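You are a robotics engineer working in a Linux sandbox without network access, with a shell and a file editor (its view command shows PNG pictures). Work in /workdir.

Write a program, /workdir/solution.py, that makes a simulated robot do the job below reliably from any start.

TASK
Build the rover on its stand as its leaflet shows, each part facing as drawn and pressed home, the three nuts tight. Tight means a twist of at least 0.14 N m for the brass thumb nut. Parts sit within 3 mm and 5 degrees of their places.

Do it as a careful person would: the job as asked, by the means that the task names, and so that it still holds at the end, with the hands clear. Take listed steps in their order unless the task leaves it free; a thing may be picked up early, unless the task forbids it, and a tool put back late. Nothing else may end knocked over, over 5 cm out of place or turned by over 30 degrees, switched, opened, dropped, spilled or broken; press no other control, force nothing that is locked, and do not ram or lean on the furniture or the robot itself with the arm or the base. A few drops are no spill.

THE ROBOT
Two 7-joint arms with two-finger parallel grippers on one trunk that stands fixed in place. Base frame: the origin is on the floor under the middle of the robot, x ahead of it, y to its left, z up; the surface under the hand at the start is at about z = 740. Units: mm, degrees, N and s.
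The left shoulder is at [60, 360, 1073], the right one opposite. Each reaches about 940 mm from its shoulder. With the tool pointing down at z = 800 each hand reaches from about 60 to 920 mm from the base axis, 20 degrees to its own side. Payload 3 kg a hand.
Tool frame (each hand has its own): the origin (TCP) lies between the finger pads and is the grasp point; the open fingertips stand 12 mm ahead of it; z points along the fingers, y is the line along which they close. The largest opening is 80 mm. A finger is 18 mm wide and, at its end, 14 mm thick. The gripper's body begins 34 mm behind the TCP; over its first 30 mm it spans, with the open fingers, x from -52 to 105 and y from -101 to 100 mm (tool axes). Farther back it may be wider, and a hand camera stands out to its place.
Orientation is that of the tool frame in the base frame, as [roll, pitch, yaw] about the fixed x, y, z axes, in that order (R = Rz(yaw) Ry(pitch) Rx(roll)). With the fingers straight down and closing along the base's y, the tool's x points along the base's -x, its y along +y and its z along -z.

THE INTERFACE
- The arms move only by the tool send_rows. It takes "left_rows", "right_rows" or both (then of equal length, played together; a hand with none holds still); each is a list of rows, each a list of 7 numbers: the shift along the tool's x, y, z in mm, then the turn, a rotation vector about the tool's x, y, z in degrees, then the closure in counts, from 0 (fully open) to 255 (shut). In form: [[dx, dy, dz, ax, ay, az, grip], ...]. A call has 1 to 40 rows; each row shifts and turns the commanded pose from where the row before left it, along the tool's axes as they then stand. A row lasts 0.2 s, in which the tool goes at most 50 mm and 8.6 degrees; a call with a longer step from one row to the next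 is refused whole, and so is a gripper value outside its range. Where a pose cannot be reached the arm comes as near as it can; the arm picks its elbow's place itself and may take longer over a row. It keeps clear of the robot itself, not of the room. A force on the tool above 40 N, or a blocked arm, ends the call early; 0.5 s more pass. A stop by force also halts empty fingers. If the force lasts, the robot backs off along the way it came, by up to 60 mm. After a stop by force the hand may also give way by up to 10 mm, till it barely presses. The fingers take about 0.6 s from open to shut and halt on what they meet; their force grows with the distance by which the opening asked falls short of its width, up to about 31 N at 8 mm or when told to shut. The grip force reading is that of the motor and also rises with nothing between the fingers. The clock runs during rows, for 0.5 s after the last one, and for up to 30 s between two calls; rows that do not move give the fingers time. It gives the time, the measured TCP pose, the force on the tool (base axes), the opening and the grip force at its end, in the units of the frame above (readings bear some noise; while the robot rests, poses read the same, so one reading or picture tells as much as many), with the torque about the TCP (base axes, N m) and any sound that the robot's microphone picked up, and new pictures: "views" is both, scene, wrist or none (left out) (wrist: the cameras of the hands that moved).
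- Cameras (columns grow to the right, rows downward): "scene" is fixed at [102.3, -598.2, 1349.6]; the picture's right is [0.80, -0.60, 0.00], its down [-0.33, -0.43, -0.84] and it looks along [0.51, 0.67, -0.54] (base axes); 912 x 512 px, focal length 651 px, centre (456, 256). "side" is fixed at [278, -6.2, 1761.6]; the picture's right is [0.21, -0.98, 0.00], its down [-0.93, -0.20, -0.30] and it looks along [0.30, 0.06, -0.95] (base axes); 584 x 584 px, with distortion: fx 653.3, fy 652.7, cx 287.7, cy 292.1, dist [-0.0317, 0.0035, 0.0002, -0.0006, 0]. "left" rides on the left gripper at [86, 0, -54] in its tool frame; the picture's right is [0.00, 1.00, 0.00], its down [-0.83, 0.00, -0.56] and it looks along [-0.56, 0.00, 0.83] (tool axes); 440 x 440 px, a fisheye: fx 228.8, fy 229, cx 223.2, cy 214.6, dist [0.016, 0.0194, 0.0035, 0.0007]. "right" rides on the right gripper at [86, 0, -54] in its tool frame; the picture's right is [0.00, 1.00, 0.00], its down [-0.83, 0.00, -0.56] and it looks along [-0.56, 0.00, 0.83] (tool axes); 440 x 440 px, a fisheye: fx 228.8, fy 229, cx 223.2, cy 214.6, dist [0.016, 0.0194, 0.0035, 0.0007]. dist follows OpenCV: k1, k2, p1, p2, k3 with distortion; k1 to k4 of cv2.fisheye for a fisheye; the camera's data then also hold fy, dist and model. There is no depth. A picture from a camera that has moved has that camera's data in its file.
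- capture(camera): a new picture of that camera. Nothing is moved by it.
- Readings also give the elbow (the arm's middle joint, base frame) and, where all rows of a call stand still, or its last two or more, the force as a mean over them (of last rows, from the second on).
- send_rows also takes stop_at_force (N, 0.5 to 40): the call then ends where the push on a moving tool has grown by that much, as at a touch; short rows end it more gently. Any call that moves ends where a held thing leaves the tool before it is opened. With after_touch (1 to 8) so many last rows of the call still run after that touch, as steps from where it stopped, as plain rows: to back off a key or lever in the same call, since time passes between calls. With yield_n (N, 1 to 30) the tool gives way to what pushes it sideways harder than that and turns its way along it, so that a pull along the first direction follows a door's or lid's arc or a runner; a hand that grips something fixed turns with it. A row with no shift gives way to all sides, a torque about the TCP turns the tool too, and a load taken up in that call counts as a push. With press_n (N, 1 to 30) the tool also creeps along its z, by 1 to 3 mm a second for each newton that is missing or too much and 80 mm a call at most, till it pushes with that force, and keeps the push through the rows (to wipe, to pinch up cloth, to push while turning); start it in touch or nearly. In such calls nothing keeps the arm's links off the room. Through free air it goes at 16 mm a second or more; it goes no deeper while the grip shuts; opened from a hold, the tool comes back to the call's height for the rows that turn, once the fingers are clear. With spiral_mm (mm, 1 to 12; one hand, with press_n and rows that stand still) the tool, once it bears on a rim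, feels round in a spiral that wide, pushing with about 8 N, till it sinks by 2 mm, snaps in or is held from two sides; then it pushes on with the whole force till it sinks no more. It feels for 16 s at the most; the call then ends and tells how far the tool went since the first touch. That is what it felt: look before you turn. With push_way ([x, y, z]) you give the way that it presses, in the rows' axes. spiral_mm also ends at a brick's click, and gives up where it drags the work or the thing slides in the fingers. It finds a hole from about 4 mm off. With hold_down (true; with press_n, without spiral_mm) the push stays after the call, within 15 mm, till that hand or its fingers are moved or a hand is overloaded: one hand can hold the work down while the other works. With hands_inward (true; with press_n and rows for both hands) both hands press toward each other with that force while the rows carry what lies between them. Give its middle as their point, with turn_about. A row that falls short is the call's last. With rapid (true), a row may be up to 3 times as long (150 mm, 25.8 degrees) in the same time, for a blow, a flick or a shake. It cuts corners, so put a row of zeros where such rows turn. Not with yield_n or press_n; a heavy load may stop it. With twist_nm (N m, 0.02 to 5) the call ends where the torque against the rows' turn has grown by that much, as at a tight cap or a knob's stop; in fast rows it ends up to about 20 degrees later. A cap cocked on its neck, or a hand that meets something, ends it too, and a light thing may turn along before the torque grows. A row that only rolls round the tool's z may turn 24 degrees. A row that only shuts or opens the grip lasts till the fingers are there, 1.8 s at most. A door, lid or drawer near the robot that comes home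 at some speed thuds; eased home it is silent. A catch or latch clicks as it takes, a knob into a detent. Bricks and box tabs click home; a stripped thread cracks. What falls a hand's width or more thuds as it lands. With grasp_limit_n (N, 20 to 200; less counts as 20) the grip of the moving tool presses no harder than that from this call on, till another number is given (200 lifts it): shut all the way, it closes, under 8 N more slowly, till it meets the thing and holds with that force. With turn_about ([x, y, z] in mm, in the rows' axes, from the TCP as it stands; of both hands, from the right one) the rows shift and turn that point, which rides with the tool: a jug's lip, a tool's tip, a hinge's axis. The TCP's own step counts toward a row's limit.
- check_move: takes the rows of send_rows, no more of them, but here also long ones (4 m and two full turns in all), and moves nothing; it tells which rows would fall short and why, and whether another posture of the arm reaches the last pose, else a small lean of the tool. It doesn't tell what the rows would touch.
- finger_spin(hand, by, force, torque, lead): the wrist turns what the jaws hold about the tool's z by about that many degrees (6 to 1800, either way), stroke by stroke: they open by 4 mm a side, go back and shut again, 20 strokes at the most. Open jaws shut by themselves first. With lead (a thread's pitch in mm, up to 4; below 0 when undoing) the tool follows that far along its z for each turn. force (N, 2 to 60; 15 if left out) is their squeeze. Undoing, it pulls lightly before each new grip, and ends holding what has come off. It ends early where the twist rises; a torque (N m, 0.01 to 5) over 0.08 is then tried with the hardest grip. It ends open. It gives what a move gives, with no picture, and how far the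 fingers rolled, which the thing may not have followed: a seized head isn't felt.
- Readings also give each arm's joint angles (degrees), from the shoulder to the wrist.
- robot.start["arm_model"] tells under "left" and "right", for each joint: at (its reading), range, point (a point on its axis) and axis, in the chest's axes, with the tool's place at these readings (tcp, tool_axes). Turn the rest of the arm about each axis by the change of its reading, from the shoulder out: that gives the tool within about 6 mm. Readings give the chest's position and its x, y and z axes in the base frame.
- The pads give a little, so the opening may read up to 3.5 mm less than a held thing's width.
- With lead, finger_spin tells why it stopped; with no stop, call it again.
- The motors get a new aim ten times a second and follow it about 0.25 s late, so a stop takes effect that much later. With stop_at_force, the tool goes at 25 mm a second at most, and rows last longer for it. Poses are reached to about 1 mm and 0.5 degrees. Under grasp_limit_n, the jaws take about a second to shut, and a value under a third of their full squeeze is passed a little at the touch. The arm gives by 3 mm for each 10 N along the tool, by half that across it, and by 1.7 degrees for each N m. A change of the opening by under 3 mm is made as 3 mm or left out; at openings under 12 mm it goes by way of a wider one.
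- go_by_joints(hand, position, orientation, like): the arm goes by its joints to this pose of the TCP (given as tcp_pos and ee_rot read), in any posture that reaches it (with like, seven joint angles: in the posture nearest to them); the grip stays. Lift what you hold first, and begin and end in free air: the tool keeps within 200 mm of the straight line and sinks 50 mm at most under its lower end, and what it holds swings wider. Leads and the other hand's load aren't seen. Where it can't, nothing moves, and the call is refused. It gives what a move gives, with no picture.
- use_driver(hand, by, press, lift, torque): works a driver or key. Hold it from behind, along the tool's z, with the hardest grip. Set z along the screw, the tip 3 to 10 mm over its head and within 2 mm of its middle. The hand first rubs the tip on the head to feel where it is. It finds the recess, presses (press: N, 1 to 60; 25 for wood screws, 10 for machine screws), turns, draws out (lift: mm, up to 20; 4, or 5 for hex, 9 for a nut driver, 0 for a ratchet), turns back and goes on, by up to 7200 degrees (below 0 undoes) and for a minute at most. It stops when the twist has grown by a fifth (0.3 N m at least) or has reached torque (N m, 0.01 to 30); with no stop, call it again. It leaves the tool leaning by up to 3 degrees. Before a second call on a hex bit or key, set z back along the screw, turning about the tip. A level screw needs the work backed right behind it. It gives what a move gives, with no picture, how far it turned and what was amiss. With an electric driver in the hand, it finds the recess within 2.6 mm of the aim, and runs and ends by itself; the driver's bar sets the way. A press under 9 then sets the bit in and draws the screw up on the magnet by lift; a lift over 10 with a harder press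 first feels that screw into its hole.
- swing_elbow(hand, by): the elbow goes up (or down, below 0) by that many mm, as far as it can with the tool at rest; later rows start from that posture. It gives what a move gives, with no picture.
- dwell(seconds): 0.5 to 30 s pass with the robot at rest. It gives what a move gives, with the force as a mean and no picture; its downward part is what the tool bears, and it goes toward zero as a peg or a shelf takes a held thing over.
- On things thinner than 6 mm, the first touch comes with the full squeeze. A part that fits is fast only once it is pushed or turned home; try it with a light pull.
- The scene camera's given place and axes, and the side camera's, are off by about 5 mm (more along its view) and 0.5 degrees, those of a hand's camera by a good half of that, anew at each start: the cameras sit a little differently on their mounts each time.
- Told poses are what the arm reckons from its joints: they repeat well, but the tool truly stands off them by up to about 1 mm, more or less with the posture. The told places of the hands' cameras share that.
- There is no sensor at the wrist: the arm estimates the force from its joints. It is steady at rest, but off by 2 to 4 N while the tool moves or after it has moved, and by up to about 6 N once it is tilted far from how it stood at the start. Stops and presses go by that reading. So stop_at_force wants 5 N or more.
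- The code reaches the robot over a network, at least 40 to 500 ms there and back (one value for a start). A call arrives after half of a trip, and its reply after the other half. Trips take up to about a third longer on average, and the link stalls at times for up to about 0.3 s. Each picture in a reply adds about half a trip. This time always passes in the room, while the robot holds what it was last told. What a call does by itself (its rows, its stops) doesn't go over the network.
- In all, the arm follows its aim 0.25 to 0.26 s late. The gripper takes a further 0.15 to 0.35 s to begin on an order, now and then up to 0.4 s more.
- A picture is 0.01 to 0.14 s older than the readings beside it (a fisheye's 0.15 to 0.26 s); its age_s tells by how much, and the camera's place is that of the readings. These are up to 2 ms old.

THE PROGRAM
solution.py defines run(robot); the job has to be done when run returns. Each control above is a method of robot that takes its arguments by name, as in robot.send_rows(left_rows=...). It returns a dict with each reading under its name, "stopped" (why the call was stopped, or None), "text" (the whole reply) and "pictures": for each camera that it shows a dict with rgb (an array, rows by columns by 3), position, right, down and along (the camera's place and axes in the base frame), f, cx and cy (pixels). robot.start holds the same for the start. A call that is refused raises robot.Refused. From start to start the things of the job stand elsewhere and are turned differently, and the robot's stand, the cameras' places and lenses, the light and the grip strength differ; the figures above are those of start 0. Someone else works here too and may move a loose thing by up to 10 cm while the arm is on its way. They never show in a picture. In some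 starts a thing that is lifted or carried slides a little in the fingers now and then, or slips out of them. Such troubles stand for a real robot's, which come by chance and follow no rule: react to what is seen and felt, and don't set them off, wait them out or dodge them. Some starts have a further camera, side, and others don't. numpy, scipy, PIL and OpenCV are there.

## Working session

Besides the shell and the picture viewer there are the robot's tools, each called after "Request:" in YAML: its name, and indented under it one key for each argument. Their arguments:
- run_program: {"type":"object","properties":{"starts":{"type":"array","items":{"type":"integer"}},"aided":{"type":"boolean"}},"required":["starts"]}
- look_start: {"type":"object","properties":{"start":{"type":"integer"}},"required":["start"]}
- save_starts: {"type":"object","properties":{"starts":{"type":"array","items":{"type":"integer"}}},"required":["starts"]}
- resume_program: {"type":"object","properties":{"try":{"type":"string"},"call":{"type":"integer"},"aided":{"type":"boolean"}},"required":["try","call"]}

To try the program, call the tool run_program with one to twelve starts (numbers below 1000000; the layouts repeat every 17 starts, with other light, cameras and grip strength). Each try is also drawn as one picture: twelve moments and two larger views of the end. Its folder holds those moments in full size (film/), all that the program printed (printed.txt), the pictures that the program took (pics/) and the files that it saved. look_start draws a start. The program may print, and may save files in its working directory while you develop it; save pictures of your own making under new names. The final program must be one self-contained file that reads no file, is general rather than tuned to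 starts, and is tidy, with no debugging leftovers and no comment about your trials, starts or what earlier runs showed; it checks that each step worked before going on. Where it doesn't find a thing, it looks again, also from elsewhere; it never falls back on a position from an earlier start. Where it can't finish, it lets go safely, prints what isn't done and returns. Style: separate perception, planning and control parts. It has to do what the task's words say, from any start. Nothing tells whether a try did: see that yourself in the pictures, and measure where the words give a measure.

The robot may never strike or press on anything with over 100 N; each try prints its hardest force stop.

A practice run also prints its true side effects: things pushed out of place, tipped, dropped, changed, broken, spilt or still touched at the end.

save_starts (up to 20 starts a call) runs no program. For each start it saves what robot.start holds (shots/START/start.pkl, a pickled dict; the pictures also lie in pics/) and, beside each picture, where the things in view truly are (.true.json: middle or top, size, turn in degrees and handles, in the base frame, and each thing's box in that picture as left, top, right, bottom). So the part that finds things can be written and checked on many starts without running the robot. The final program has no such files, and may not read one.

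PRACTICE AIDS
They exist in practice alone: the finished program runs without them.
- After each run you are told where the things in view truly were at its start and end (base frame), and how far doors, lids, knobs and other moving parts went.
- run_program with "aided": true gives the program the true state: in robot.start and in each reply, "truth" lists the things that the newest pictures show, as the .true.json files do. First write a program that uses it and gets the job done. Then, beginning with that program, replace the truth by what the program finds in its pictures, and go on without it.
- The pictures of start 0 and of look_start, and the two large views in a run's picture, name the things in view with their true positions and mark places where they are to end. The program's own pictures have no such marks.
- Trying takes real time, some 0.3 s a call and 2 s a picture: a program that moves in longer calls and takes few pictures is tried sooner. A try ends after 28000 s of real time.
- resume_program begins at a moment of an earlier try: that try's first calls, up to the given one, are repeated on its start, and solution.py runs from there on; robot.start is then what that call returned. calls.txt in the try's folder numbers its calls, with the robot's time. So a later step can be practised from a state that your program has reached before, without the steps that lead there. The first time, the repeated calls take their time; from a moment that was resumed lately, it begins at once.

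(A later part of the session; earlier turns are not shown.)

View /tmp/s259.png

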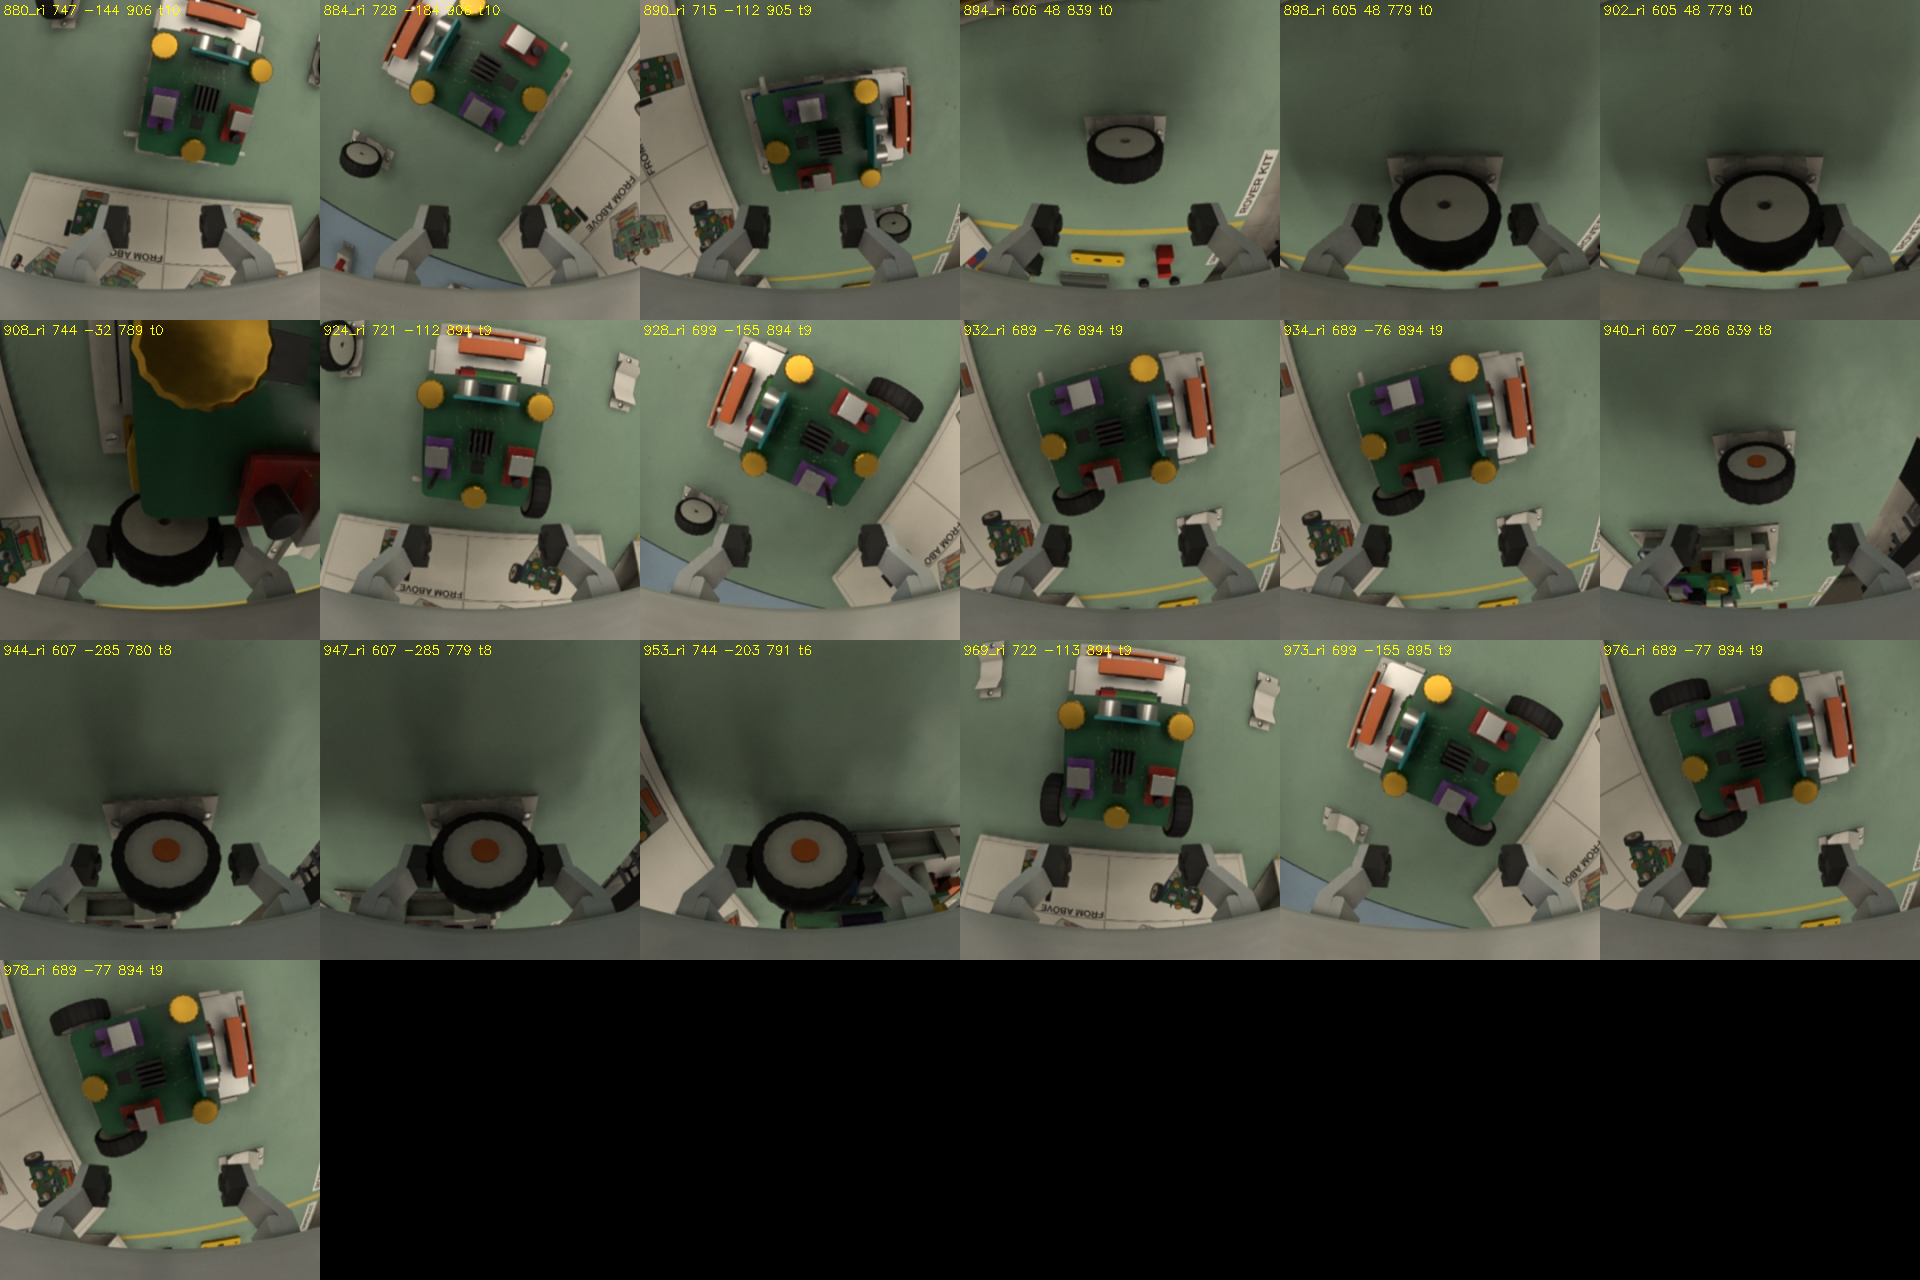

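View /tmp/s256a.png

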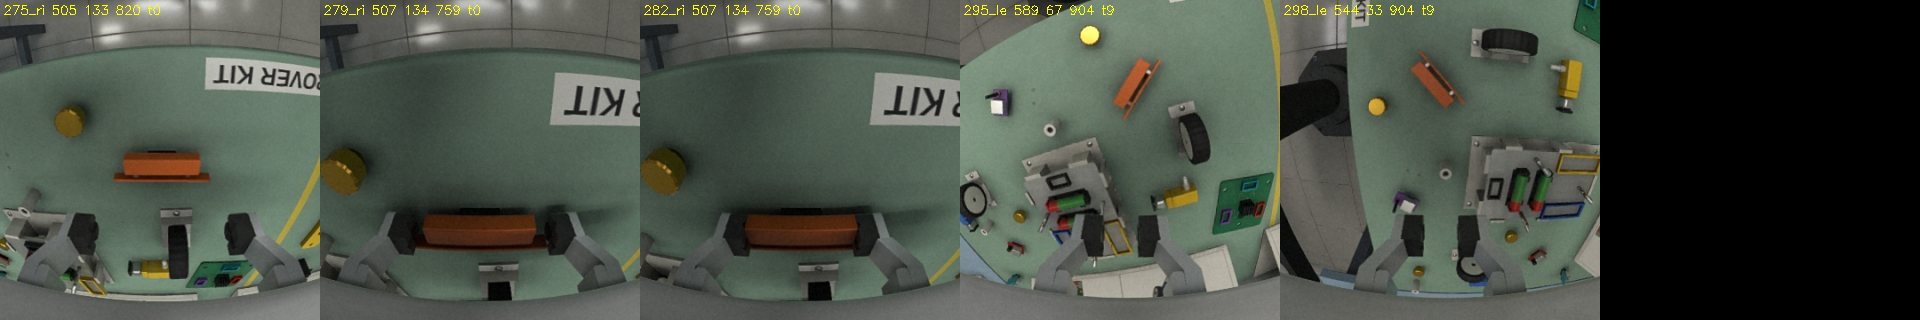

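View /tmp/s255.png

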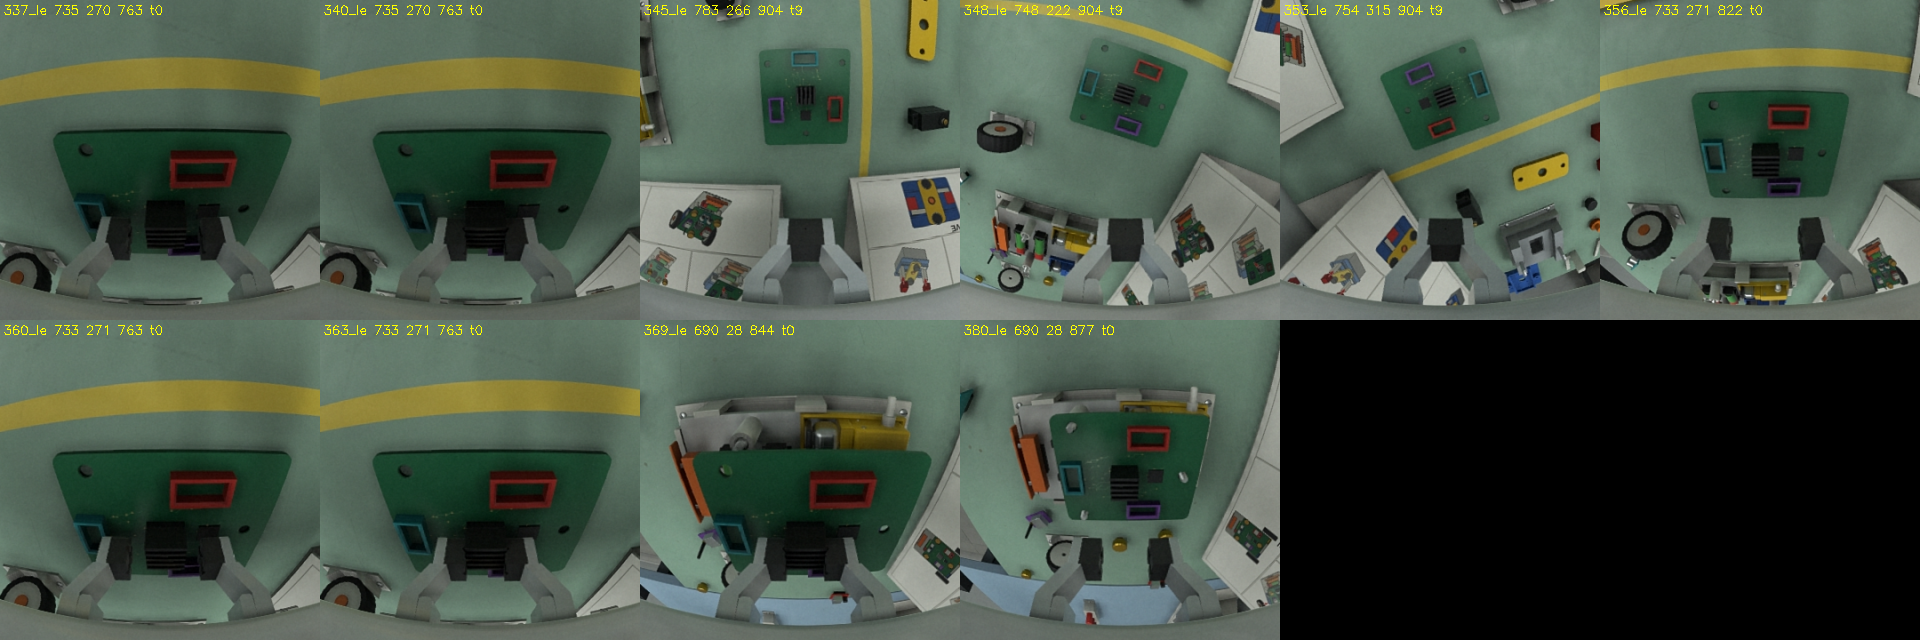

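```bash
cd /workdir && cmp solution.py solution_028.py && echo same; ls runs/028_start251 ; cmp solution.py runs/028_start251/solution.py 2>/dev/null && echo same-as-run; grep -n "^import\|^from" solution.py; echo ---; grep -n -i "open(\|imread\|imwrite\|np.load\|np.save\|pickle\|truth\|debug\|trial\|TODO\|start [0-9]\|print(" solution.py; echo ---; grep -n "#" solution.py | head -80; echo ---; sed -n 1,30p solution.py; tail -45 solution.py; grep -n -i "0\.14\|TIGHT\|torque" solution.py
```

```text
same
calls.txt
film
film.png
pics
printed.txt
solution.py
same-as-run
7:import contextlib
8:import functools
9:import itertools
10:import math
12:import cv2
13:import numpy as np
14:from scipy.ndimage import maximum_filter1d, minimum_filter1d
15:from scipy.spatial import ConvexHull
16:from scipy.spatial.transform import Rotation
---
955:        trials = []
962:            trials += [(np.mean([score for score, _ in match]), match[-1][1], id(lie)) for match in matches]
964:        for score, pose, lie in sorted(trials, key=first, reverse=True):
1031:    def is_open(self, point):
1079:    trials, shape = [], SHAPES["chassis"]
1083:        trials.append((sum(score for score, _ in matches), camera.mount, [pose[:3, 3] for _, pose in matches]))
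1084:    _, camera.mount, places = max(trials, key=first)
1138:        return (abs(point[1] - self.stand[1, 3]) < width and self.bench.is_open(point)
2391:                    print(f"Not sure of the {step.name}: {self.trouble}.")
2394:            print(f"Not done: {', '.join(left)} ({self.trouble}).")
---
18:# ----------------------------------------------------------------------------
19:# Geometry.  A pose is a 4 x 4 matrix; lengths are in mm, angles in degrees.
20:# ----------------------------------------------------------------------------
121:# ----------------------------------------------------------------------------
122:# The kit.  Shapes are lists of solids.  A part's frame has its origin in the
123:# middle of its underside and the axes of the rover: x to the rear, z up.
124:# ----------------------------------------------------------------------------
126:# Colours as multiples of the colour of the bench.
392:# Where the fingers may hold each part: the middle of the pinch, the yaw of the tool, the width between the fingers,
393:# and how far the fingertips may reach past the middle, best first.
407:# Where a part that can lean in its socket may be pressed level, best first.
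411:# ----------------------------------------------------------------------------
412:# Perception: pictures, drawing of shapes, fitting of drawn shapes to pictures
413:# ----------------------------------------------------------------------------
782:# ----------------------------------------------------------------------------
783:# Perception: finding things by their colours
784:# ----------------------------------------------------------------------------
1041:# ----------------------------------------------------------------------------
1042:# Perception: what is known of the workplace, and how pictures bring it up to date
1043:# ----------------------------------------------------------------------------
1246:# ----------------------------------------------------------------------------
1247:# Planning: what an arm can reach, where there is room, how to hold a part
1248:# ----------------------------------------------------------------------------
1680:# ----------------------------------------------------------------------------
1681:# Control: one arm
1682:# ----------------------------------------------------------------------------
1845:# ----------------------------------------------------------------------------
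1846:# Control: the job
1847:# ----------------------------------------------------------------------------
1860:    # Moving about
1915:    # Finding things
2012:    # Taking, carrying and setting down
2142:    # Fitting parts
2343:    # The whole job
---
"""Builds the rover on its stand, in the order of its leaflet.

Perception draws models of the kit's parts and fits them to the hand cameras' pictures.  Planning chooses an arm, a
grasp and a route over a height map of the bench.  Control takes each part to its seat, presses or screws it home, and
checks it before it goes on; a part that has slipped or been moved is looked for again."""

import contextlib
import functools
import itertools
import math

import cv2
import numpy as np
from scipy.ndimage import maximum_filter1d, minimum_filter1d
from scipy.spatial import ConvexHull
from scipy.spatial.transform import Rotation

# ----------------------------------------------------------------------------
# Geometry.  A pose is a 4 x 4 matrix; lengths are in mm, angles in degrees.
# ----------------------------------------------------------------------------

UP = np.array([0.0, 0.0, 1.0])


def shift(x=0.0, y=0.0, z=0.0):
    pose = np.eye(4)
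    pose[:3, 3] = x, y, z
    return pose


                    self.attempt(self.put_aside, arm)
            if arm.load:
                self.last_seen[arm.load.kind], arm.load = arm.pose[:3, 3], None
                if not arm.empty:
                    arm.feel(placed(arm.aim, np.r_[arm.aim[:2, 3], BENCH_TOP]), 5)
                    arm.let_go(arm.width + 10)
                    arm.rise()

    def do(self, step):
        """Whether a step has been done and checked."""
        checks = 3 if step.kind == "nut" else 2
        for count in range(self.ATTEMPTS):
            self.empty_hands()
            if self.jolted:
                self.attempt(self.reseat)
            if step not in self.work.fitted:
                if count % 5 == 4:
                    self.attempt(self.check_stock)
                self.attempt(self.fit, step)
            elif self.attempt(self.finish, step):
                return True
            elif step in self.work.fitted:
                checks -= 1
                if not checks:
                    break
        return False

    def build(self):
        if any(self.attempt(self.survey) for _ in range(2)):
            for step in STEPS:
                self.clear_the_way()
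                if not self.do(step):
                    if step not in self.work.fitted:
                        break
                    print(f"Not sure of the {step.name}: {self.trouble}.")
        left = [step.name for step in STEPS if self.work is None or step not in self.work.fitted]
        if left:
            print(f"Not done: {', '.join(left)} ({self.trouble}).")
        self.empty_hands()
        for side in self.sides():
            self.attempt(self.park, self.arms[side])


def run(robot):
    Builder(robot).build()
1716:        self.torque = np.array(reply[self.side + "_torque"], float)
1811:    def spin_tight(self, torque, pitch):
1813:        reply = self._read(self.robot.finger_spin(hand=self.side, by=120, force=30, torque=torque, lead=pitch))
1815:        return "torque" in str(reply["stopped"])
1852:    THREAD_PITCH, TIGHT = 1.25, 0.14
2288:    def tighten(self, step):
2316:                firm = 0 if arm.circle(centre, 40, 0.3, twist_nm=self.TIGHT) else firm + 1
2322:            if firm >= 3 and (grasp.tilt or arm.spin_tight(self.TIGHT + 0.01, self.THREAD_PITCH)):
2327:        raise Setback("the nut doesn't get tight")
2333:            self.tighten(step)
```

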